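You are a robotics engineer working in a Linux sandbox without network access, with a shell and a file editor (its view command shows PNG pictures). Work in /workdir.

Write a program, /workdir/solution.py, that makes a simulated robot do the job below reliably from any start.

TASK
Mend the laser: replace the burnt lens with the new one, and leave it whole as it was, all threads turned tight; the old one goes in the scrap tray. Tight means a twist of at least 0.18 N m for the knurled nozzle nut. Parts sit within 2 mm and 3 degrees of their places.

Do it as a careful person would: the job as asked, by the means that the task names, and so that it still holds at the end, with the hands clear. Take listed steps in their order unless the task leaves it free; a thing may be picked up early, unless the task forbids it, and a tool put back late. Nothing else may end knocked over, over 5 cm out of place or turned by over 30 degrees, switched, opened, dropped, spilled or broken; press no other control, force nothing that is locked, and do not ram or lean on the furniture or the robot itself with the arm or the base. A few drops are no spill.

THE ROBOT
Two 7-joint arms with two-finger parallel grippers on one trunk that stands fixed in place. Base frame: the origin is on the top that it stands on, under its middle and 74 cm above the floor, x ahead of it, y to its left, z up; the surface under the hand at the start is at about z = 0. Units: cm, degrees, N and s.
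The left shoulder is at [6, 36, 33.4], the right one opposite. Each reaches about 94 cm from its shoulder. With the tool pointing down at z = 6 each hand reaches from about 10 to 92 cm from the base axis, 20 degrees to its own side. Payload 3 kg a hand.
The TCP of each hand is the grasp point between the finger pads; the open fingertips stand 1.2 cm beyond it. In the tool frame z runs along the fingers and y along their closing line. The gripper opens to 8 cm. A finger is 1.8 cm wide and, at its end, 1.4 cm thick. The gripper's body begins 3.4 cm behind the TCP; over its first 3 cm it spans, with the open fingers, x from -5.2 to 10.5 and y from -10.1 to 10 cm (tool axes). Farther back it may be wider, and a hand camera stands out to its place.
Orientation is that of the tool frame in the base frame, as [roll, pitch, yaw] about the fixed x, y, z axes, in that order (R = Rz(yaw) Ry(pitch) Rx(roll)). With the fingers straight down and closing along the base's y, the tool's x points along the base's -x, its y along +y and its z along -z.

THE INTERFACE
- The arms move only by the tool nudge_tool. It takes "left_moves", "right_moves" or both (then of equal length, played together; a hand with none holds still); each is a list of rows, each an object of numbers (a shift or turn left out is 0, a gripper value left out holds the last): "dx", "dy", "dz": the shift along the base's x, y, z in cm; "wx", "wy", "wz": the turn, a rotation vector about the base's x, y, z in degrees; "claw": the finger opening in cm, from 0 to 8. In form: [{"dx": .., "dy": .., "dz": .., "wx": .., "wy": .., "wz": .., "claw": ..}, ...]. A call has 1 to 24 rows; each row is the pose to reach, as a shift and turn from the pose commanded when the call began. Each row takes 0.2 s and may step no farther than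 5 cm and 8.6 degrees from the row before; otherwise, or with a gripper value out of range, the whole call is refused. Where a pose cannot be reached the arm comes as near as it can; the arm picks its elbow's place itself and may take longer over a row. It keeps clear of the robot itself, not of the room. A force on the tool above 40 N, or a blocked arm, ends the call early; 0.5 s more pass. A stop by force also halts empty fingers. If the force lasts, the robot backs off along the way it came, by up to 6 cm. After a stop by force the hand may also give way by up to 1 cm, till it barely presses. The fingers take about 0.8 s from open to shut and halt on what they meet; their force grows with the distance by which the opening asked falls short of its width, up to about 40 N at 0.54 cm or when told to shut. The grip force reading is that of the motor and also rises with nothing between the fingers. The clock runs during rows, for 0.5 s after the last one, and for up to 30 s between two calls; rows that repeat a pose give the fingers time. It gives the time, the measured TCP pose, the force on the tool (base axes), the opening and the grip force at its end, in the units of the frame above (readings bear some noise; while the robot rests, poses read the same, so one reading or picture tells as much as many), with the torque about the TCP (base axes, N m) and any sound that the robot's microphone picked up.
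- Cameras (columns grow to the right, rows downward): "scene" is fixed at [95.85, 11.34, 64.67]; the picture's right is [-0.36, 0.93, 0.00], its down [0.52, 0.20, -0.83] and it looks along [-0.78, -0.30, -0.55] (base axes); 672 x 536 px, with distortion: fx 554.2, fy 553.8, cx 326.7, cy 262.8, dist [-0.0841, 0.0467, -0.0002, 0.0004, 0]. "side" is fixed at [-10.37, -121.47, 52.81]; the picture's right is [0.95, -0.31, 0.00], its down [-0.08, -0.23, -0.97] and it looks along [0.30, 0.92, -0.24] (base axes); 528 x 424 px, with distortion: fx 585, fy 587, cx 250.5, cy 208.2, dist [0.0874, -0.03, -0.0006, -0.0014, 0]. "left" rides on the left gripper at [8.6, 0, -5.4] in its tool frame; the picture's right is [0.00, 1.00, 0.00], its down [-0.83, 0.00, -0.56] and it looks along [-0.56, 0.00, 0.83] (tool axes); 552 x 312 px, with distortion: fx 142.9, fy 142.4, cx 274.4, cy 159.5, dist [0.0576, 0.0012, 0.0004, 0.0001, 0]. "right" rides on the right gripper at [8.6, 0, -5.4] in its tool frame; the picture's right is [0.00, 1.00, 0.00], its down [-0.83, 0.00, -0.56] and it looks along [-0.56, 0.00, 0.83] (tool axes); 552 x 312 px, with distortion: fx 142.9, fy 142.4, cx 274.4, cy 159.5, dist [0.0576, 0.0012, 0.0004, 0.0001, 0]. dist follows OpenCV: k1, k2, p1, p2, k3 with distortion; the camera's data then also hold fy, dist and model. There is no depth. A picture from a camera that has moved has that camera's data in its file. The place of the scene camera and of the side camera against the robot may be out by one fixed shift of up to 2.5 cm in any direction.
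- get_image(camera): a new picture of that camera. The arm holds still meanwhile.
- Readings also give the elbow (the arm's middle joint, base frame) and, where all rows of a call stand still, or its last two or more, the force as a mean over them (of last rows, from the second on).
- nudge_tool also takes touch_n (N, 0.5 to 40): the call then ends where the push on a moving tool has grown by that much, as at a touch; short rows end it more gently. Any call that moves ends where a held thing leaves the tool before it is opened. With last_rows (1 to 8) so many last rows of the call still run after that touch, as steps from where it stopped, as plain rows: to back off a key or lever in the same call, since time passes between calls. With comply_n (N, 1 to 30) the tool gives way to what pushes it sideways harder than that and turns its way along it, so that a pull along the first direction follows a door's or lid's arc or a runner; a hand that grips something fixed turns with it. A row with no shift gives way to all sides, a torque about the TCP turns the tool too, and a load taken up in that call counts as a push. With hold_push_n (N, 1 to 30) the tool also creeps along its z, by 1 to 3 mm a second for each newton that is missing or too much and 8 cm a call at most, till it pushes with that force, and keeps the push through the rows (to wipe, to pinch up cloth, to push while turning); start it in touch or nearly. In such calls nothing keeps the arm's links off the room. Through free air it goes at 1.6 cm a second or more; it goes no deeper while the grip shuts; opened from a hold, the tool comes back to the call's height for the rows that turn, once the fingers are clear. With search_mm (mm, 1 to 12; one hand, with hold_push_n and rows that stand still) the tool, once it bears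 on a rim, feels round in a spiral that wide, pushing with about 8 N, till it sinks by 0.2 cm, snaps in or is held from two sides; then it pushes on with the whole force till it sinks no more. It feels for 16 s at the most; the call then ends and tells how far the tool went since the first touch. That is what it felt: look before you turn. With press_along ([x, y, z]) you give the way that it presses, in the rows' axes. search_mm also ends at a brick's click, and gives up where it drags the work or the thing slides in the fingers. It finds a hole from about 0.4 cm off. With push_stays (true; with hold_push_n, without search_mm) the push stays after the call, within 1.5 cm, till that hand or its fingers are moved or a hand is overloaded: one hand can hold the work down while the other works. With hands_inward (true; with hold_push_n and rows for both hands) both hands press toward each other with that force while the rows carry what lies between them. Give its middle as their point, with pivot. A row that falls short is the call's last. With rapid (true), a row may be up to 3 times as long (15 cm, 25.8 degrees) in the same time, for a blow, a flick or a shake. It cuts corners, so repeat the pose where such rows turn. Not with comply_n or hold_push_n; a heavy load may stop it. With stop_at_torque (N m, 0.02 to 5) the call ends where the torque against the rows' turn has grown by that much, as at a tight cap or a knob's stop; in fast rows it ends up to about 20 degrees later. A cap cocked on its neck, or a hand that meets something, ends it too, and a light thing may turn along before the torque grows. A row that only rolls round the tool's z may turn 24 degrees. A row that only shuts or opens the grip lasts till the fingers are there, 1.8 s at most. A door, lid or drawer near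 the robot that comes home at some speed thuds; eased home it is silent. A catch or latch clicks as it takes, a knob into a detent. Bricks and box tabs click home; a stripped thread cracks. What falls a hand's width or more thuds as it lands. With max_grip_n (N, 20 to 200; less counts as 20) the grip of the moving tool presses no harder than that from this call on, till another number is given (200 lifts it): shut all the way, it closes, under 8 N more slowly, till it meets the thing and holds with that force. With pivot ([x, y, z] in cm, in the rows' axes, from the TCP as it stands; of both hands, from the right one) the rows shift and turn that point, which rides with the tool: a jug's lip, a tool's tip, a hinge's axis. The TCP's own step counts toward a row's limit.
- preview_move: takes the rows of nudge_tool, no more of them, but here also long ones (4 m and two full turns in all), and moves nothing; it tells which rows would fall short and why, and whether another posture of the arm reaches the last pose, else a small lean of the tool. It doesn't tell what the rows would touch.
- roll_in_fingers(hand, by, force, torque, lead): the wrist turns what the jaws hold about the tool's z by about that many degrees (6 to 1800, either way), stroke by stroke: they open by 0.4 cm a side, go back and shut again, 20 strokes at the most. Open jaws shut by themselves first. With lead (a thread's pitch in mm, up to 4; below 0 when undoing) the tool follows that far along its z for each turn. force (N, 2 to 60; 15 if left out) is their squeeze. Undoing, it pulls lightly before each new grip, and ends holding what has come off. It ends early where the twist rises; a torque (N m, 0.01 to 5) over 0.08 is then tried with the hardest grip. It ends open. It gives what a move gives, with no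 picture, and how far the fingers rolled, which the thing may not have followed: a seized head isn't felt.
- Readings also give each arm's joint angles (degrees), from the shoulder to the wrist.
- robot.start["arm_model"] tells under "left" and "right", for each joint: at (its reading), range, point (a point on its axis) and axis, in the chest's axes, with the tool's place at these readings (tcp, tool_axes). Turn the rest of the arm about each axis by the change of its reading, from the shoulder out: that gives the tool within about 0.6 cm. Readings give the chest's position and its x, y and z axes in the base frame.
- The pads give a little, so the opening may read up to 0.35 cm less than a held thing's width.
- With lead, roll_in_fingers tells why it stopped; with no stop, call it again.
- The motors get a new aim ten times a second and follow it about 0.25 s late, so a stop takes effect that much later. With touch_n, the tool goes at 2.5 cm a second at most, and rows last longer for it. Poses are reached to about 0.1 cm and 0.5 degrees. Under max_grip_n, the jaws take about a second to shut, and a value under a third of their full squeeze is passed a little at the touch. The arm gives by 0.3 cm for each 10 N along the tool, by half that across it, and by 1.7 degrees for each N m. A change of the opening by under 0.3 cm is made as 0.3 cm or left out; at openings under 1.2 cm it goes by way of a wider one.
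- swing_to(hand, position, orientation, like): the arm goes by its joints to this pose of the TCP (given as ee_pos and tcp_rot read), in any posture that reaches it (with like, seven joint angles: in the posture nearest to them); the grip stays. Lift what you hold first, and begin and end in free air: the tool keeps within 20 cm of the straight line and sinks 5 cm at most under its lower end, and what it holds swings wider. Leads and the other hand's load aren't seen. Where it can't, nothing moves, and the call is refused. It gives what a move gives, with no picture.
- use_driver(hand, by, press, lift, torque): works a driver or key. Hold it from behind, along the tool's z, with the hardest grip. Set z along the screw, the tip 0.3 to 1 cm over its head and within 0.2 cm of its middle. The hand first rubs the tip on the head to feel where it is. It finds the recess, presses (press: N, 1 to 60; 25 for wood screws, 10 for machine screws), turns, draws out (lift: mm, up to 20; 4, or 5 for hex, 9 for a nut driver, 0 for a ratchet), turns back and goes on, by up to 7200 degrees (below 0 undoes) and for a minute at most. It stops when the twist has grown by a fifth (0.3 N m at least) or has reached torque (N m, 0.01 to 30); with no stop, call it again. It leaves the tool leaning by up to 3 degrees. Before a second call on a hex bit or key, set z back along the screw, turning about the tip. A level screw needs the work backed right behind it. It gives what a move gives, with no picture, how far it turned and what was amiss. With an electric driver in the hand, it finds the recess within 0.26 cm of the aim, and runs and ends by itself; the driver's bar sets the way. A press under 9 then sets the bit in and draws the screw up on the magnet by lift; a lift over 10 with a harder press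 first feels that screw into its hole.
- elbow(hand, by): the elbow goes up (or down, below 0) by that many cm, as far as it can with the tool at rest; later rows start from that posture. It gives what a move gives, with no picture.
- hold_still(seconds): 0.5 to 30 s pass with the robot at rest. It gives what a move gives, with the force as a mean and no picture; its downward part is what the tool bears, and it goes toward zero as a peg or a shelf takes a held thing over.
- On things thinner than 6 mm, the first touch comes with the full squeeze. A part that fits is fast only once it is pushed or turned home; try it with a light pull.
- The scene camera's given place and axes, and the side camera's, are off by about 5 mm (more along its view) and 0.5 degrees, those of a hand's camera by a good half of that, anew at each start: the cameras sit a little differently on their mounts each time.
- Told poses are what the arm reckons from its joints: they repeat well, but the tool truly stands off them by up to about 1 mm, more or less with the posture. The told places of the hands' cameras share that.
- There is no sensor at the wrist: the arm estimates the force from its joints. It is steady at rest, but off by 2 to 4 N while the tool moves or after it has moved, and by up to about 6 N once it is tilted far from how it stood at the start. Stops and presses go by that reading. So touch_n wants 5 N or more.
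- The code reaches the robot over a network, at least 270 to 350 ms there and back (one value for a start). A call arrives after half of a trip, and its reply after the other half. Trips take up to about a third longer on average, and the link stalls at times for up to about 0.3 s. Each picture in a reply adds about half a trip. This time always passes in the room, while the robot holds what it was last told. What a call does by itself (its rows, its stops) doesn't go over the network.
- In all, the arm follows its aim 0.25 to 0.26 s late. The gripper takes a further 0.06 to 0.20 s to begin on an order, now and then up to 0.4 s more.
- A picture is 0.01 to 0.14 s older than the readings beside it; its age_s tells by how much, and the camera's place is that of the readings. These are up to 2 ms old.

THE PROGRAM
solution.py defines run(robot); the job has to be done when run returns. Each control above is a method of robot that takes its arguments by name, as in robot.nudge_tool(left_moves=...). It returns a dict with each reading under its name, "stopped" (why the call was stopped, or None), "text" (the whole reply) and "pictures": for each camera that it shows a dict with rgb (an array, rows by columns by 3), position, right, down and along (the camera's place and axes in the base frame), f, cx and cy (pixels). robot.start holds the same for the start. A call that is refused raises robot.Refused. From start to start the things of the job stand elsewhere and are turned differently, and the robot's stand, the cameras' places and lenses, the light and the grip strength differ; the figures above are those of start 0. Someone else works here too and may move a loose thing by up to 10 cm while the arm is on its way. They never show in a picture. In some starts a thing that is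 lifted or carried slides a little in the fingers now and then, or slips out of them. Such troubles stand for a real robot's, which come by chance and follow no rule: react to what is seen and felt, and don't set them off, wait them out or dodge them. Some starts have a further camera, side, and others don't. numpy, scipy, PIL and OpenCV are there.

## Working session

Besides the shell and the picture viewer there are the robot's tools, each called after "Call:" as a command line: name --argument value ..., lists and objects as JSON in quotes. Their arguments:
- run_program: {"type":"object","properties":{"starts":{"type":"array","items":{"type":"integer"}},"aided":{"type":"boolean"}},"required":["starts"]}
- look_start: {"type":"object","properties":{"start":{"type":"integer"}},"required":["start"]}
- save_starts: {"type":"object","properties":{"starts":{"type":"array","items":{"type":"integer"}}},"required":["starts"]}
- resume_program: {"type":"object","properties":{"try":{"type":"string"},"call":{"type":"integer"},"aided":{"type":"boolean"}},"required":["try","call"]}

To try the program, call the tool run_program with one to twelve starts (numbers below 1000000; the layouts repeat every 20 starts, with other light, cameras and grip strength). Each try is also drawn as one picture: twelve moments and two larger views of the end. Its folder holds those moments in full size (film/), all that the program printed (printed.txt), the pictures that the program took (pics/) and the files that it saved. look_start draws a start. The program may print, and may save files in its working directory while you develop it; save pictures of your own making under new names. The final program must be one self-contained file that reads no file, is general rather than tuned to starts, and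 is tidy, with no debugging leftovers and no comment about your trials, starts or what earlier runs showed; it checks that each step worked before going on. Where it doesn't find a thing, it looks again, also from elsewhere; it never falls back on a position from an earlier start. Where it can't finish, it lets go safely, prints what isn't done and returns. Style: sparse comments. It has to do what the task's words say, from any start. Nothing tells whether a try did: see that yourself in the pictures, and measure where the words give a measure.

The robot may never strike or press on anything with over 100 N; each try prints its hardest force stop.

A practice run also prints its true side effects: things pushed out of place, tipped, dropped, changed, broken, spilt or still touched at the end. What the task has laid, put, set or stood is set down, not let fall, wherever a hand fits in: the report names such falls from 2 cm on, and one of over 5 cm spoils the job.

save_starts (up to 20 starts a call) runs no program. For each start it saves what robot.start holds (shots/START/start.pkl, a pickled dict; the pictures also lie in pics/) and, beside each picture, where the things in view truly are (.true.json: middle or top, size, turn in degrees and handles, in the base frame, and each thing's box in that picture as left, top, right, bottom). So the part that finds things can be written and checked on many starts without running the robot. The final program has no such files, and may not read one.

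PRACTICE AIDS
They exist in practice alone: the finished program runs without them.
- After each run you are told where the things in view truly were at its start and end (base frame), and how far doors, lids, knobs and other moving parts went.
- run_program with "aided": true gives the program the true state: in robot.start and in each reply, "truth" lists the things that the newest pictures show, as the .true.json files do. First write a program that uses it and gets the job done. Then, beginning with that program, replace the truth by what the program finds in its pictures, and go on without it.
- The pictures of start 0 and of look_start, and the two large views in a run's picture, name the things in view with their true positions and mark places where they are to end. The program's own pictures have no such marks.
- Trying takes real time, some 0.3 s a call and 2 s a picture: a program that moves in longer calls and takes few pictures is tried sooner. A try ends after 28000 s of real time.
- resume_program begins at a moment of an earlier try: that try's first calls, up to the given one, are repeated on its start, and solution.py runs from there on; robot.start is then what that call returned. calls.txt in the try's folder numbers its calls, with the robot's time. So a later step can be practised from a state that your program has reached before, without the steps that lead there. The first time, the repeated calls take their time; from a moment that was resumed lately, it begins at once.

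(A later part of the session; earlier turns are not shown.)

```bash
cd /workdir && wc -l src/*.py && cat build.sh && cat src/f_job.py
```

```text
   95 src/a_head.py
  144 src/b_shapes.py
  243 src/c_vision.py
   70 src/d_room.py
  285 src/e_arm.py
  833 src/f_job.py
   73 src/z_debug.py
 1743 total
#!/bin/bash
cd /workdir
if [ "$1" = final ]; then cat src/[a-f]_*.py > solution.py; else cat src/[a-f]_*.py src/z_debug.py $1 > solution.py; fi
python3 -c "import ast;ast.parse(open('solution.py').read())" && python3 -c "import solution" && rm -f log.txt calls.pkl
# ---------------------------------------------------------------- the job

class Part:
    """A loose thing. place is its pose in the head; pose is where it was last known to be."""

    def __init__(self, name, kind, place=None, entry=0.0):
        self.name, self.kind, self.place, self.entry = name, kind, place, entry
        self.pose = None
        self.fitted = self.astray = False
        self.grips_tried, self.setbacks = [], 0
        self.idle_twist = 0.0

    def waist(self):
        return apply(self.pose, (0, 0, self.kind.waist))

    def stands(self):
        return tilt_of(self.pose) < 0.5 and abs(self.pose[2, 3]) < 0.05


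class Job:
    def __init__(self, robot):
        readings = dict(robot.start)
        self.robot = robot
        self.arms = [Arm(robot, side, readings) for side in ("left", "right")]
        self.main, self.arm = self.arms
        self.room = Room()
        self.head = None
        self.nuts = [Part("nozzle nut", NUT, place, STUD_TOP - NUT_Z) for place in NUT_PLACES]
        self.plate = Part("gas nozzle", PLATE, PLATE_PLACE, STUD_TOP - PLATE_Z)
        self.ring = Part("pressure ring", RING, pose((0, 0, RING_Z)), 0.6)
        self.burnt = Part("burnt lens", BURNT, pose((0, 0, LENS_Z)), 0.6)
        self.lens = Part("new lens", LENS, pose((0, 0, LENS_Z)), 0.6)
        self.tray = Part("scrap tray", TRAY)
        self.parts = self.nuts + [self.plate, self.ring, self.burnt, self.lens, self.tray]

    def steps(self):
        """The job as (words, action, part); an action tells whether it is finished."""
        return ([("find the laser head, the new lens and the scrap tray", self.survey, self.lens)]
                + [(f"take off the {part.name}", self.remove, part)
                   for part in self.nuts + [self.plate, self.ring]]
                + [("put the burnt lens in the scrap tray", self.scrap, self.burnt)]
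                + [(f"fit the {part.name}", self.refit, part)
                   for part in [self.lens, self.ring, self.plate] + self.nuts[::-1]]
                + [("check the nuts", self.finish, self.nuts[1])])

    def persist(self, action, part):
        mishaps, upset = [], False
        for _ in range(16):
            try:
                if upset:
                    self.recover(part)
                upset = False
                if action(part):
                    return
            except Mishap as mishap:
                mishaps.append(str(mishap))
                if mishaps.count(str(mishap)) == 5:
                    raise GiveUp(mishap) from None
                print(f"Trying again: {mishap}.")
                upset = True
        raise GiveUp(f"the {part.name} could not be handled")

    # ---- getting about

    def other(self, arm):
        return self.arms[arm is self.arms[0]]

    def use(self, arm):
        """Make arm the working one, with the other out of its way."""
        if arm is not self.arm:
            self.withdraw()
            self.arm = arm

    def withdraw(self):
        rest = Arm.REST[self.arm.side]
        self.map_room()
        self.travel(tool_pose(rest, self.arm.bearing(rest)))

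    def look(self):
        view = self.arm.look()
        self.room.note(view)
        return view

    def obstacles(self, but=None):
        parts = [p for p in self.parts if p.pose is not None and p is not but]
        return [(BODY, self.head)] + [(p.kind, p.pose) for p in parts]

    def map_room(self, but=None):
        if self.head is not None:
            known = but is not None and but.pose is not None
            self.room.build(self.obstacles(but), [(but.kind, but.pose)] if known else [])

    def hand_points(self, opening):
        arm = self.arm
        load = [apply(arm.held, skin(arm.part.kind.solids, 0.6))] if arm.part else []
        return np.vstack([skin(fingers(opening), 0.8), HAND_SKIN] + load)

    def route(self, goal):
        """Waypoints of the lowest clear way to goal: up, across, down."""
        start = self.arm.tool
        points = self.hand_points(self.arm.opening)

        def room(poses, wary):
            return min(self.room.clearance(apply(T, points), wary) for T in poses)

        margin = np.clip(room([start, goal], False) - 0.1, 0.9, 1.6)
        wary_margin = np.clip(room([start, goal], True) - 0.1, -1.0, margin)
        for height in np.arange(min(start[2, 3], goal[2, 3], 33), 33.5):
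            up, over = (self.arm.lifted(T, max(height - T[2, 3], 0)) for T in (start, goal))
            across = [up] + self.arm.line(over, 1.5, up)
            if room(across, False) >= margin and room(across, True) >= wary_margin:
                break
        return [up] * bool(height > start[2, 3]) + [over] + [goal] * bool(height > goal[2, 3])

    def travel(self, goal, detours=2):
        try:
            for T in self.route(goal):
                self.arm.fly(T)
        except Hemmed:
            if not detours or not self.sidestep():
                raise
            self.travel(goal, detours - 1)

    def sidestep(self):
        """Shift the hand to where the arm has more room; False if there is no such place."""
        arm, points = self.arm, self.hand_points(self.arm.opening)
        for T in sorted((pose(shift) @ arm.tool for shift in circle(8, 0, 8)), key=self.awkwardness):
            room = min(self.room.clearance(apply(between, points)) for between in arm.line(T, 1.5))
            if room > 0.8 and arm.can_follow([T, raised(T, 4)]):
                arm.fly(T)
                return True
        return False

    def handiest(self, point, yaws):
        return max((tool_pose(point, yaw) for yaw in yaws), key=lambda T: self.arm.wrist_turn(T)[1])

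    def awkwardness(self, T):
        """How near a pose brings the arm to its limits, the other arm or the middle post."""
        arm = self.arm
        flange, spare = apply(T, (0, 0, -25)), arm.wrist_turn(T)[1]
        if spare < 12 or arm.radius(flange) > 82:
            return np.inf
        (wrist, bend), span = arm.wrist_at(T), arm.span(T)
        # Bent backward, the wrist flips over.
        if bend < -8 or span < 20:
            return np.inf
        if tilt_of(T) < 165 and self.room.clearance(apply(wrist, WRIST_SKIN)) < 0.2:
            return np.inf
        return (0.6 * max(25 - self.other(arm).radius(flange), 0)
                + 0.4 * max(17 - min(norm(flange[:2]), norm(wrist[:2, 3])), 0)
                + 0.02 * max(45 - spare, 0) + 0.15 * max(4 - bend, 0) + 0.5 * max(25 - span, 0))

    def first_reachable(self, options, hover, retreat=0):
        """The cheapest of (cost, tool pose, ...) that the arm can get to from above and rise from."""
        tried = []
        for cost, T, *rest in sorted(options, key=lambda option: option[0]):
            if cost == np.inf or len(tried) == 70:
                break
            if not any(alike(T, other) for other in tried) and not self.arm.was_blocked_near(T):
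                tried.append(T)
                if self.arm.can_follow(self.route(raised(T, hover)) + [T, raised(T, retreat)]):
                    return T, *rest
        return None

    # ---- finding things

    def overviews(self, around=None):
        """Pairs of opposite pictures, first over a point and then over the whole bench."""
        arm = self.arm
        places = [(32, 0, 40), (24, -14, 32), (34, 18, 32), (40, -26, 34), (18, 4, 32), (54, 30, 34),
                  (56, -38, 34)]
        if around is not None:
            places.insert(0, (around[0], min(around[1], 36), 31))
        for place in places:
            place = arm.within_reach(np.array(place, float))
            goal = tool_pose(place, arm.bearing(place) + 45 * arm.wrist_sign)
            if arm.can_follow(self.route(goal)):
                self.travel(goal)
                first = self.look()
                arm.swivel(-180 * arm.wrist_sign)
                yield [first, self.look()]

    def close_views(self, part, point):
        """Three pictures from round a point, taken as near as the hand can turn there."""
        arm = self.arm
        self.map_room(part)
        hand = self.hand_points(arm.opening)[::2]
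        sweep = np.vstack([apply(tool_pose((0, 0, 0), yaw), hand) for yaw in range(0, 360, 30)])
        shifts = np.vstack([np.zeros((1, 3)), circle(5, 0, 8), circle(10, 0, 8)])
        options = []
        for shift in shifts:
            for height in np.arange(7, 30, 1.5):
                place = arm.within_reach(point + shift + (0, 0, height))
                if self.room.clearance(place + sweep, wary=True) >= 1.3:
                    goal = tool_pose(place, arm.bearing(place) + 75 * arm.wrist_sign)
                    options.append((height + norm((place - point)[:2]) + 6 * self.awkwardness(goal), goal))
                    break
        for _, goal in sorted(options, key=lambda option: option[0])[:8]:
            turned = [goal @ pose(turn=(0, 0, k * 120 * arm.wrist_sign)) for k in (1, 2)]
            if arm.can_follow(self.route(goal) + turned):
                self.travel(goal)
                views = [self.look()]
                for _ in turned:
                    arm.swivel(-120 * arm.wrist_sign)
                    views.append(self.look())
                return views
        return []

    def may_rest(self, part, waists):
        """Nothing comes to lie inside a thing, or under another part."""
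        things = self.obstacles(part)
        overhead = [distance_to(things[1:], waists + (0, 0, dz)) for dz in (1.5, 2.5, 3.5)]
        return (distance_to(things, waists) > 0.2) & (np.min(overhead, 0) > 0.4)

    def resting_places(self, part):
        """Where the waist of a loose part may be: on the table, in the tray or on the head."""
        self.map_room(part)
        table = grid(np.arange(-8, 62, 0.5), np.arange(-70, Room.LEFT_LIMIT - 3, 0.5), part.kind.waist)
        above = apply(self.head, grid(np.arange(-9, 13, 0.5), np.arange(-11, 11.1, 0.5), np.arange(2, 15)))
        above = above[distance_to(self.obstacles(part), above) < part.kind.waist + 1.8]
        centres = np.r_[table[~self.room.deep_in_mound(table) & (norm(table, axis=1) > 7)], above]
        centres = centres[self.may_rest(part, centres)]
        for twin in self.nuts if part.kind is NUT else []:
            if twin is not part:
                centres = centres[norm(centres - twin.waist(), axis=1) > 2.3]
        return centres

    def examine(self, part, point, far_views=()):
        """Set the part's pose if a close look shows it near a point."""
        views = self.close_views(part, point) or far_views
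        centres = self.resting_places(part)
        centres = centres[norm((centres - point)[:, :2], axis=1) < 5]
        seat = apply(self.head @ part.place, (0, 0, part.kind.waist))
        for centre in islice(patches(views, part.kind, centres), 2):
            if norm(centre - seat) < 1.5 and self.is_seated(part, views, 0.6):
                self.note_fitted([part])
                return True
            T, support = fit_lying(views, part.kind, centre, self.obstacles(part))
            if support > 0.53 and self.may_rest(part, apply(T, (0, 0, part.kind.waist))):
                if tilt_of(T) < 4 and abs(T[2, 3]) < 0.25:
                    T = upright(T[:3, 3] * (1, 1, 0), yaw_of(T))
                if not part.kind.round and T[:3, 1] @ part.pose[:3, 1] < 0:
                    T = T @ upright((0, 0, 0), 180)
                part.pose, part.fitted = T, False
                return True
        return False

    def seek(self, part, view_sets):
        examined = []
        for views in view_sets:
            centres = self.resting_places(part)
            points = list(islice(patches(views, part.kind, centres[self.arm.radius(centres) < 78]), 4))
            if part.pose is not None:
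                points.sort(key=lambda point: max(norm((point - part.waist())[:2]), 15))
            for point in points:
                if all(norm(point - other) > 2 for other in examined):
                    examined.append(point)
                    if self.examine(part, point, views):
                        return True
        return False

    def hunt(self, part, view_sets=()):
        """Find a loose part with the working hand's camera, or else with the other's."""
        arm, around = self.arm, None if part.pose is None else part.waist()
        if not self.seek(part, chain(view_sets, self.overviews(around))):
            self.use(self.other(arm))
            if not self.seek(part, self.overviews(around)):
                raise GiveUp(f"the {part.name} is nowhere to be seen")
            self.use(arm)

    def follow(self, part):
        """Correct the pose of an upright part from one picture; False if it is not there."""
        view, kind = self.look(), part.kind
        slack = ON_TABLE[:5] + (1e-3 if kind.round else 5,)
        fits = [fit([view], [(kind, np.eye(4))], pose(shift) @ part.pose, slack, self.obstacles(part))
                for shift in np.r_[np.zeros((1, 3)), circle(0.5, 0, 4)]]
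        T, support = max(fits, key=lambda found: found.support)
        if support < 0.55 or norm((T - part.pose)[:3, 3]) > 1.0:
            return False
        part.pose = T
        return True

    def find_tray(self, views):
        T, score = search(views, TRAY, (30, 0), 48)
        if score > 0.6:
            self.tray.pose = T
        return score > 0.6

    def hunt_tray(self):
        around = None if self.tray.pose is None else self.tray.pose[:3, 3]
        if not any(self.find_tray(views) for views in self.overviews(around)):
            raise GiveUp("the scrap tray is nowhere to be seen")

    def survey(self, lens):
        self.use(self.main)
        for views in self.overviews():
            head, score = search(views, HEAD, (30, 0), 48)
            if score > 0.65:
                break
        else:
            raise GiveUp("the laser head is nowhere to be seen")
        self.head = fit(views, WHOLE_HEAD, head, reaches=(3, 2, 1.5)).pose
        self.note_fitted(self.parts[:5])
        self.main, helper = sorted(self.arms, key=lambda arm: abs(arm.radius(self.head[:3, 3]) - 50))
        self.use(helper)
        self.calibrate(self.close_views(None, apply(self.head, (0, 0, 8))))
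        self.use(self.main)
        views += self.measure_head()
        if not self.find_tray(views):
            self.hunt_tray()
        self.hunt(lens, [views])
        return True

    def note_fitted(self, parts):
        for part in parts:
            part.pose, part.fitted = self.head @ part.place, True

    def calibrate(self, views):
        """Opposite views of the head give the camera's mounting error and the head's pose, or None."""
< truncated lines 333-531 >
...0.5] * bool(waist[2] > 2.8 or depth + lift < 0.6), [0]
            if cramped and kind.round and abs(T[:3, 2] @ axis) > 0.85:
                x, y, z = apply(inv(T), body).T
                rim = max(z[(abs(x) < 0.4) & (side * y > 0.4)].min(initial=0.7) for side in (-1, 1))
                depths.append(0.7 - rim)
                asides += [side * (0.6 + 0.19 * width) for side in (-1, 1) if not cant]
            for shallower, aside in product(depths, asides):
                grip = pose(aside * np.cross(T[:3, 1], axis)) @ T @ pose((0, 0, -shallower))
                hand = PALM + HAND_CAMERA + ([] if kind.round else fingers(width + 0.6))
                passing = np.vstack([apply(inv(backed(grip, dz)), body) for dz in range(6)])
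                if min(solid.distance(passing).min() for solid in hand) > 0.15:
                    yield cost + 2 * shallower + abs(aside), grip, width

    def plan_pick(self, part, cramped=False):
        """A clear, reachable grip and the opening for it, or None."""
        self.map_room(part)
        options = []
        for cost, T, width in self.grips(part, cramped):
            cost += self.awkwardness(T) + 4 * sum(alike(T, other) for other in part.grips_tried)
            if cost == np.inf:
                continue
            if part is self.plate and tilt_of(part.pose) < 10:
                # The wrist should be able to bring the plate back the way round that it was.
                cost += 12 * (self.arm.wrist_turn(self.head @ part.place @ inv(part.pose) @ T)[1] < 25)
            way = [backed(T, dz) for dz in (0, 1.5, 3, 5, 8)] + [raised(T, 3)]
            palm = min(self.room.clearance(apply(on_way, HAND_SKIN)) for on_way in way)
            cost += 25 * max(0.25 - palm, 0) - min(palm, 2.5)
            for opening in (width + 1.5, width + 0.6) if palm > (-0.25 if cramped else 0.25) else ():
                points = skin(fingers(opening), 0.6)
                tips = min(self.room.clearance(apply(on_way, points)) for on_way in way)
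                if tips > 0.1:
                    options.append((cost - 1.5 * min(tips, 1) - opening + width, T, opening))
        plan = self.first_reachable(options, 4)
        return plan if plan or cramped else self.plan_pick(part, True)

    def pick_up(self, part):
        arm, kind = self.arm, part.kind
        for looked_again in (False, True):
            plan = self.plan_pick(part)
            if plan is None:
                return False
            goal, opening = plan
            part.grips_tried.append(goal)
            expected = part.pose
            top = apply(expected, skin(kind.solids))[:, 2].max()
            arm.spread(opening)
            self.travel(backed(goal, top + 2.8 - goal[2, 3]))
            if not part.stands() or self.follow(part) or looked_again:
                break
            self.hunt(part)
        self.descend_onto(part.pose @ inv(expected) @ goal)
        self.grip(part, kind.width - 0.6 if part.stands() else 0.5)
        part.grips_tried.clear()
        arm.move(raised(arm.tool, 3), 0.5, touch_n=15)
        return True

    # ---- putting things down

    def setting_pose(self, lean):
        """The tool's pose that sets its load down at the origin, and how far the load then falls."""
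        arm = self.arm
        T = tool_pose((0, 0, 0), 0, lean)
        load = apply(T @ arm.held, skin(arm.part.kind.solids, 0.5))[:, 2].min()
        lowest = min(apply(T, self.hand_points(arm.opening))[:, 2].min(), load)
        waist = apply(T @ arm.held, (0, 0, arm.part.kind.waist))
        return pose((-waist[0], -waist[1], -lowest)) @ T, load - lowest

    def plan_spot(self, part, arms, lean):
        """A tool pose that sets the held part on bare table, where arms can take it again."""
        arm, steep = self.arm, lean > 45
        setting = self.setting_pose(lean)[0]
        spots = grid(np.arange(10, 58, 2), np.arange(-44, 45, 2), 0)
        free = self.room.clearance(spots[:, None] + circle(1.5, 0.5, 8)) > 2
        spots = spots[free & (arm.radius(spots) > 27)]
        here = arm.tool[:3, 3] * (1, 1, 0)
        over_head = (distance_to([(BODY, self.head)], np.linspace(here, spots, 20)) < 1).mean(0)
        cost = norm(spots - here, axis=1) * (1 + 2 * over_head) + 3 * np.maximum(19 - norm(spots, axis=1), 0)
        for a in arms:
            cost += 6 * np.maximum((40 if steep else 35) - a.radius(spots), 0)
            cost += 6 * np.maximum(a.radius(spots) - 68, 0)
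            cost += 3 * np.maximum(28 - self.other(a).radius(spots), 0)
        for thing in (self.lens, self.tray):
            if thing is not part and not thing.fitted:
                apart = norm(spots - thing.pose[:3, 3], axis=1)
                cost += 3 * np.maximum((15 if part is self.plate else 10) - apart, 0)
        axis = (setting @ arm.held)[:3, 2]
        topples, next_grip = axis[2] < 0.8, tool_pose((0, 0, part.kind.grip_z), 0)
        if topples:
            next_grip = tool_pose((0, 0, 1.9), np.degrees(np.arctan2(-axis[1], -axis[0])), MIN_LEAN)
        points = np.r_[apply(setting, self.hand_points(part.kind.width + 1.5))[::2],
                       apply(next_grip, self.hand_points(8))[::3]]
        options = []
        for yaw in yaw_of(arm.tool) + np.arange(-180, 180, 20):
            inward = abs(wrap(yaw - np.array([arm.bearing(spot) for spot in spots])))
            some = np.nonzero((inward < 60) | (not steep))[0]
            some = some if steep else some[np.argsort(cost[some])[:150]]
            room = self.room.clearance(spots[some, None] + apply(upright((0, 0, 0), yaw), points), wary=True)
            for i, clear in zip(some[room > 1.0], room[room > 1.0]):
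                spot = upright(spots[i], yaw)
                T = spot @ setting
                turn = 0.3 * inward[i] if steep else 0.08 * abs(arm.wrist_turn(T)[0])
                awkward = self.awkwardness(T) + (min(self.awkwardness(spot @ next_grip), 5) if topples else 0)
                options.append((cost[i] - 6 * min(clear, 2.8) + turn + 6 * awkward, T))
        return self.first_reachable(options, 3, 12)

    def set_down(self, part, goal, opening):
        arm = self.arm
        arm.move(raised(goal, 1.5), 0.5, touch_n=8)
        if arm.lower(goal, beyond=0.6) > 1.3:
            raise Mishap(f"something is under the {part.name}")
        part.pose = arm.tool @ arm.held
        arm.open(opening)
        arm.move(raised(arm.tool, max(part.kind.height - part.kind.grip_z + 2.5, 4.5)), 1.5)

    def park(self, part, arms=None):
        """Set the held part on the table, leaning to right it; tells whether it then stands."""
        arm, former_tilt = self.arm, tilt_of(part.pose)
        self.map_room(part)
        lean = present = righting_lean(inv(arm.tool))
        if arm.holds_squarely():
            lean = np.clip(righting_lean(arm.held), MIN_LEAN, 66)
            while lean > 45 and self.setting_pose(lean)[1] > 0.9:
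                lean -= 2
        plan = (self.plan_spot(part, arms or [arm], lean) or self.plan_spot(part, [arm], min(lean, 44))
                or self.plan_spot(part, [arm], present))
        if plan is None:
            raise GiveUp(f"there is no room to set the {part.name} down")
        level = tilt_of(plan[0] @ arm.held) < 3 and arm.holds_squarely()
        self.travel(raised(plan[0], 3))
        self.set_down(part, plan[0], part.kind.width + 1.5)
        if level:
            part.pose = upright(part.pose[:3, 3] * (1, 1, 0), yaw_of(part.pose))
        if not (level and self.follow(part) or self.examine(part, part.waist())):
            self.hunt(part)
        tilt = tilt_of(part.pose)
        part.setbacks = 0 if tilt < 10 else part.setbacks + (tilt > former_tilt - 20)
        return tilt < 10

    def scrap(self, part):
        carrier = min(self.arms, key=lambda arm: abs(arm.radius(self.tray.pose[:3, 3]) - 58))
        if part.fitted and carrier.radius(self.head[:3, 3]) < 32:
            self.take(part, self.main)
            self.park(part, self.arms)
            return False
        self.use(carrier)
        self.hunt_tray()
        return self.take(part, carrier) and self.discard(part)

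    def plan_discard(self):
        arm = self.arm
        self.map_room(self.burnt)
        points = self.hand_points(BURNT.width + 0.7)
        options = []
        for lean in (0, 12, -12):
            for yaw in yaw_of(self.tray.pose) + np.arange(0, 360, 15):
                for shift in grid((-1.5, 0, 1.5), (-1.5, 0, 1.5), TRAY_FLOOR):
                    T = upright(apply(self.tray.pose, shift), yaw) @ pose(turn=(0, lean, 0)) @ inv(arm.held)
                    T = raised(T, 2.6 * np.sin(np.radians(abs(lean))))
                    room = self.room.clearance(apply(raised(T, 1.2), points))
                    if room > 0.4:
                        turn = abs(arm.wrist_turn(T)[0])
                        options.append((0.15 * abs(lean) + 0.6 * self.awkwardness(T) - 2 * room
                                        + 0.2 * norm(shift) + 0.003 * turn, T))
        plan = self.first_reachable(options, 4)
        if plan is None:
            raise Mishap("there is no clear way into the scrap tray")
        return plan[0]

    def discard(self, part):
        arm, tray = self.arm, self.tray
        if tilt_of(arm.held) < 155 or not arm.holds_squarely():
            self.park(part)
            return False
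        for _ in range(4):
            goal, expected = self.plan_discard(), tray.pose
            self.travel(raised(goal, 4))
            if not self.find_tray([self.look()]):
                self.park(part)
                self.hunt_tray()
                return False
            if norm((tray.pose - expected)[:3, 3]) < 1.0:
                break
        else:
            raise Mishap("the scrap tray keeps being elsewhere")
        self.set_down(part, goal, part.kind.width + 0.7)
        part.pose = upright(np.r_[part.pose[:2, 3], TRAY_FLOOR])
        if not self.follow(part):
            self.hunt(part)
        x, y, z = apply(inv(tray.pose), part.waist())
        return abs(x) < 4 and abs(y) < 5 and z < 2

    # ---- rebuilding

    def install(self, part):
        arm = self.arm
        if not arm.holds_upright():
            self.park(part)
            return False
        place = self.head @ part.place
        if part.kind.round:
            place = upright(place[:3, 3], yaw_of(arm.tool if part.kind is NUT else self.head_grip(part)))
        if arm.wrist_turn(place @ inv(arm.held))[1] < 15:
            place = place @ upright((0, 0, 0), 180)
        rest = THREAD_DEPTH if part.kind is NUT else 0.0
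        self.map_room(part)
        self.travel(raised(place @ inv(arm.held), part.entry + 1.8))
        if part.kind is NUT:
            arm.roll(arm.wind_up_angle(-1))
            place = upright(place[:3, 3], yaw_of(arm.tool))
        taken = arm.held
        for attempt in range(3):
            self.measure_grip(part, taken)
            if not arm.holds_upright():
                self.park(part)
                return False
            goal = tool_pose((place @ inv(arm.held))[:3, 3], yaw_of(place @ inv(arm.held)))
            arm.settle(raised(goal, part.entry + 0.3))
            gap = arm.lower(raised(goal, rest))
            if gap > 0.22:
                gap = arm.feel_in(raised(goal, rest), 2 + attempt)
                gap = arm.lower(raised(arm.tool, -gap)) if gap > 0.22 else gap
            if gap <= 0.22:
                break
            arm.move(raised(goal, part.entry + 1.8), 0.5)
        else:
            raise Mishap(f"the {part.name} does not go into its place")
        if part.kind is NUT:
            self.screw_on(part)
        else:
            arm.open(part.kind.width + 1.0)
        self.note_fitted([part])
        arm.move(raised(arm.tool, part.kind.height - part.kind.grip_z + 3.2), 1.0)
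        if part.kind is NUT:
            arm.roll(arm.wrist_turn(self.head_grip(part))[0])
        if not self.is_seated(part, [self.look()]):
            raise Mishap(f"the {part.name} does not sit right")
        return True

    def screw_on(self, nut):
        arm = self.arm
        for _ in range(3):
            arm.nudge([{"dz": -0.1}])
            start = arm.tool
            arm.stroke(-arm.STROKE)
            if not arm.pulls_free(0.5):
                break
            arm.roll(arm.wind_up_angle(-1))
            arm.lower(start)
        else:
            raise Mishap("the nut's thread does not catch")
        arm.open(NUT_OPENING)
        self.note_fitted([nut])
        arm.settle(tool_pose(self.head_grip(nut)[:3, 3], yaw_of(arm.tool)), 0.06)
        idle = []
        for _ in range(int(360 * THREAD_DEPTH / PITCH / arm.STROKE) - 1):
            arm.regrip(-1, ABOVE_NOZZLE)
            idle.append(arm.twist())
            arm.stroke(-arm.STROKE, stop_at_torque=3 * TIGHT)
            idle.append(arm.twist())
        nut.idle_twist = np.median(idle)
        self.tighten(nut)

    def tighten(self, nut):
        """Turn on in short steps until the nut keeps withstanding the twist as the pads creep round it."""
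        arm, withstood = self.arm, []
        for _ in range(5):
            arm.regrip(-1, ABOVE_NOZZLE)
            for _ in range(int(arm.STROKE / 20)):
                arm.stroke(-20, step=11)
                withstood.append(arm.twist() - nut.idle_twist >= TIGHT)
                if sum(withstood[-7:]) >= 3:
                    arm.open(NUT_OPENING)
                    return
        raise GiveUp("a nut does not come tight")

    def finish(self, nut):
        """The first nut is tried again, since the second may have eased it."""
        if not nut.fitted:
            self.refit(nut)
            return False
        self.approach_fitted(nut)
        self.tighten(nut)
        self.arm.move(raised(self.arm.tool, 7), 1.5)
        self.arm.roll(self.arm.wrist_turn(self.head_grip(nut))[0])
        views = [self.look()]
        for part in self.nuts + [self.plate]:
            if not self.is_seated(part, views):
                raise GiveUp(f"the {part.name} does not sit right")
        return True

    def let_go(self):
        arm = self.arm
        if arm.holding():
            with suppress(Mishap, GiveUp):
                self.park(arm.part)
        still_held, arm.part = arm.holding(), None
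        if still_held:
            arm.slide(raised(arm.tool, 1.3 - arm.tool[2, 3]), 0.5, touch_n=8)
        arm.open(min(arm.opening + 0.7, 8))
        arm.slide(raised(arm.tool, 4), 2.0)
        with suppress(Mishap):
            self.withdraw()


def run(robot):
    job = Job(robot)
    steps = job.steps()
    try:
        while steps:
            job.persist(*steps[0][1:])
            del steps[0]
        print("The lens is replaced and the head is whole and tight.")
    except (GiveUp, robot.Refused) as trouble:
        print(f"Stopped: {trouble}. Not done: " + "; ".join(step[0] for step in steps))
    with suppress(robot.Refused):
        job.let_go()
```

```bash
cd /workdir && sed -n 325,540p src/f_job.py
```

```text
        self.arm.camera.error = np.zeros(6)
        return None

    def measure_head(self):
        arm = self.arm
        self.map_room()
        middle = self.handiest(apply(self.head, (0, 0, 19)), yaw_of(self.head) + np.array([-90, 90]))
        self.travel(middle @ pose(turn=(0, 0, 89)))
        views = [self.look()]
        for _ in range(2):
            arm.swivel(89)
            views.append(self.look())
        head = self.calibrate(views)
        if head is None:
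            raise Mishap("the laser head does not look as expected")
        self.head = head
        self.note_fitted(self.parts[:5])
        arm.open(NUT_OPENING)
        close_up = tool_pose(apply(self.nuts[0].pose, (0, 0, 3.6)), yaw_of(arm.tool))
        arm.move(raised(close_up, 19 - close_up[2, 3]))
        arm.move(close_up, 2.0)
        views.append(arm.look())
        arm.roll(-178)
        views.append(arm.look())
        self.head = fit(views, WHOLE_HEAD, self.head, calibrate=True, reaches=(3, 2, 1.5, 1.5)).pose
        self.note_fitted(self.parts[:5])
        return views[:3]

    def measure_grip(self, part, taken):
        """Update how the part sits in the fingers: most likely it has only slid down, if at all."""
        view = self.arm.look()
        spin = 1e-3 if part.kind.round else 5

        def fit_from(slide, slack):
            return fit([view], [(part.kind, taken)], view.tool @ pose((0, 0, slide)), slack,
                       reaches=(7, 5, 3, 2, 1.5, 1.5))

        slid = max((fit_from(slide, (1e-3, 0.15, 0.6, 1e-3, 1e-3, spin)) for slide in (0, -0.3, 0.4, 0.8)),
                   key=lambda found: found.support)
        moved = fit_from(0, (0.6, 0.15, 0.6, 0.3, 12, spin))
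        T, support = moved if slid.support < min(0.58, moved.support - 0.15) else slid
        if support < 0.45:
            raise Mishap(f"the {part.name} is not where it should be in the fingers")
        self.arm.held = inv(view.tool) @ T @ taken
        self.arm.held[2, 3] = max(self.arm.held[2, 3], taken[2, 3] - 0.08)

    def is_seated(self, part, views, least_support=0.45):
        place = self.head @ part.place
        slack = (0.3, 0.3, 0.3, 3, 3, 1e-3 if part.kind.round else 3)
        T, support = fit(views, [(part.kind, np.eye(4))], place, slack, self.obstacles(part),
                         reaches=(4, 3, 2, 1.5))
        error = inv(place) @ T
        in_place = norm(error[:2, 3]) < 0.45 and abs(error[2, 3]) < 0.28 and tilt_of(error) < 3.5
        return in_place and support > least_support

    # ---- taking things

    def take(self, part, arm):
        """Take a part from wherever it is; False if the other arm had to bring it within reach."""
        if part.fitted:
            self.use(arm)
            self.take_out(part)
            return True
        helper = self.other(arm)
        takers = (helper, arm) if helper.radius(part.waist()) < 19 else (arm, helper)
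        # Where one arm has failed to right a toppled part, the other gets a turn.
        for taker in takers[::-1] if part.setbacks % 2 else takers:
            self.use(taker)
            if self.pick_up(part):
                if taker is helper:
                    self.park(part, self.arms)
                return taker is arm
        raise GiveUp(f"there is no clear way to the {part.name}")

    def remove(self, part):
        return part.stands() or self.take(part, self.main) and self.park(part)

    def refit(self, part):
        return self.take(part, self.main) and self.install(part)

    def recover(self, part):
        arm = self.arm
        if arm.holding():
            arm.slide(raised(arm.tool, 3), 0.5, touch_n=15)
            self.park(part)
            return
        if arm.part:
            part.pose, part.astray = upright(arm.tool[:3, 3] * (1, 1, 0), yaw_of(arm.tool @ arm.held)), True
        elif part.pose is not None and norm(part.waist() - arm.tool[:3, 3]) < 9:
            part.astray = True
        arm.open(max(arm.opening, part.kind.width + 0.65))
        arm.slide(backed(arm.tool, 4), 1.0, touch_n=15)
        if part.astray:
            self.find_again(part)
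            part.astray = False

    def find_again(self, part):
        arm, seat = self.arm, self.head @ part.place
        if norm((seat - arm.tool)[:2, 3]) < 2 and self.is_seated(part, [self.look()], 0.7):
            self.note_fitted([part])
            return
        self.hunt(part)
        error = inv(seat) @ part.pose
        threaded = part.kind is NUT and error[2, 3] < THREAD_DEPTH + 0.3
        if norm(error[:2, 3]) < 0.3 and tilt_of(error) < 6 and (threaded or abs(error[2, 3]) < 0.3):
            self.note_fitted([part])

    def grip(self, part, least_width):
        arm = self.arm
        arm.close()
        strained = arm.stopped or norm(arm.reading("contact_force")) > 15
        if strained or not least_width < arm.opening < part.kind.width + 0.25:
            raise Mishap(f"the fingers missed the {part.name}")
        self.note_held(part)

    def note_held(self, part):
        arm, kind = self.arm, part.kind
        arm.part, arm.held, arm.width = part, inv(arm.tool) @ part.pose, arm.opening
        if kind.round and arm.holds_squarely():
            waist = apply(arm.held, (0, 0, kind.waist)) * (1, 0, 1)
            arm.held = pose(waist, (0, 180 - righting_lean(arm.held), 0)) @ pose((0, 0, -kind.waist))

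    def head_grip(self, part):
        """The tool's pose at a fitted part: across the head, clear of the studs, for lens and ring."""
        across = 0 if part.kind in (NUT, PLATE) else 90
        point = apply(self.head @ part.place, (0, 0, part.kind.grip_z))
        if part.kind is NUT:
            point[2] = ABOVE_NOZZLE
        return self.handiest(point, yaw_of(self.head) + across + np.array([0, 180]))

    def descend_onto(self, goal):
        arm = self.arm
        arm.move(backed(goal, 0.5), 0.5, touch_n=8)
        arm.move(goal, 0.15, touch_n=6)
        arm.settle(goal, 0.08)

    def approach_fitted(self, part):
        goal = self.head_grip(part)
        self.map_room()
        self.arm.spread(NUT_OPENING if part.kind is NUT else part.kind.width + 1.2)
        self.travel(raised(goal, part.pose[2, 3] + part.kind.height + 3.2 - goal[2, 3]))
        self.descend_onto(goal)

    def take_out(self, part):
        arm = self.arm
        self.approach_fitted(part)
        if part.kind is NUT:
            self.unscrew(part)
        else:
            self.grip(part, part.kind.width - 0.35)
        part.fitted = False
        arm.move(raised(arm.tool, part.entry + (0.3 if part.kind is NUT else 1.8)), 0.4, touch_n=15)

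    def unscrew(self, nut):
        arm = self.arm
        for rise in np.arange(1, 20) * PITCH * arm.STROKE / 360:
            arm.regrip(1, ABOVE_NOZZLE)
            arm.stroke(arm.STROKE)
            if rise > 0.9 * THREAD_DEPTH:
                nut.pose = raised(self.head @ nut.place, THREAD_DEPTH)
                self.note_held(nut)
                if arm.pulls_free(1.0):
                    return
        raise GiveUp("a nut does not come off")

    def grips(self, part, cramped):
        """Ways to take a loose part, as (cost, tool pose, width); the cheapest set it upright.

        In a cramped place the hand may also cant sideways, or take the part off its middle or by its rim.
        """
        kind, axis, waist = part.kind, part.pose[:3, 2], part.waist()
        body = apply(part.pose, skin(kind.solids, 0.5))
        habit = yaw_of(self.head) + 90 if kind.round else yaw_of(part.pose)
        yaws = np.arange(0, 360, 10) + (habit if tilt_of(part.pose) < 5 else yaw_of(part.pose))
        cants = (0, -13, 13) if cramped else (0,)
        for lean, cant, yaw in product((0, -12, MIN_LEAN, 12, 25, 40, 55), cants, yaws):
            T = tool_pose(waist, yaw, lean) @ pose(turn=(cant, 0, 0))
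            width, needed = kind.width, righting_lean(inv(T) @ part.pose)
            left_over = abs(needed - np.clip(needed, MIN_LEAN, 60))
            cost = 3 * (abs(needed) > 5) + 0.08 * left_over + 4 * (left_over > 103)
            skew, depth = abs(T[:3, 1] @ axis), (kind.grip_z - kind.waist) * abs(T[:3, 2] @ axis)
            if skew > 0.25 and kind.round:
                width, cost = 2 * abs((body - waist) @ T[:3, 1]).max(), 14
            elif skew > 0.9:
                # A plate that stands on edge is pinched by its upper edge.
                T[:3, 3] = body[body[:, 2] > body[:, 2].max() - 0.4].mean(0)
                width, cost, depth = 1.8, 14, 0.25
            elif skew > 0.25:
                continue
            cost += 0.01 * abs(lean) + 0.002 * abs(wrap(2 * (yaw - habit))) + 2 * skew
            T = T @ pose((0, 0, -depth))
            lift = max(0.2 - apply(T, self.hand_points(width))[:, 2].min(), 0)
            T = raised(T, lift)
            depths, asides = [0] + [0.5] * bool(waist[2] > 2.8 or depth + lift < 0.6), [0]
            if cramped and kind.round and abs(T[:3, 2] @ axis) > 0.85:
                x, y, z = apply(inv(T), body).T
                rim = max(z[(abs(x) < 0.4) & (side * y > 0.4)].min(initial=0.7) for side in (-1, 1))
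                depths.append(0.7 - rim)
                asides += [side * (0.6 + 0.19 * width) for side in (-1, 1) if not cant]
            for shallower, aside in product(depths, asides):
                grip = pose(aside * np.cross(T[:3, 1], axis)) @ T @ pose((0, 0, -shallower))
                hand = PALM + HAND_CAMERA + ([] if kind.round else fingers(width + 0.6))
                passing = np.vstack([apply(inv(backed(grip, dz)), body) for dz in range(6)])
                if min(solid.distance(passing).min() for solid in hand) > 0.15:
                    yield cost + 2 * shallower + abs(aside), grip, width

    def plan_pick(self, part, cramped=False):
        """A clear, reachable grip and the opening for it, or None."""
        self.map_room(part)
        options = []
        for cost, T, width in self.grips(part, cramped):
            cost += self.awkwardness(T) + 4 * sum(alike(T, other) for other in part.grips_tried)
            if cost == np.inf:
                continue
            if part is self.plate and tilt_of(part.pose) < 10:
                # The wrist should be able to bring the plate back the way round that it was.
```

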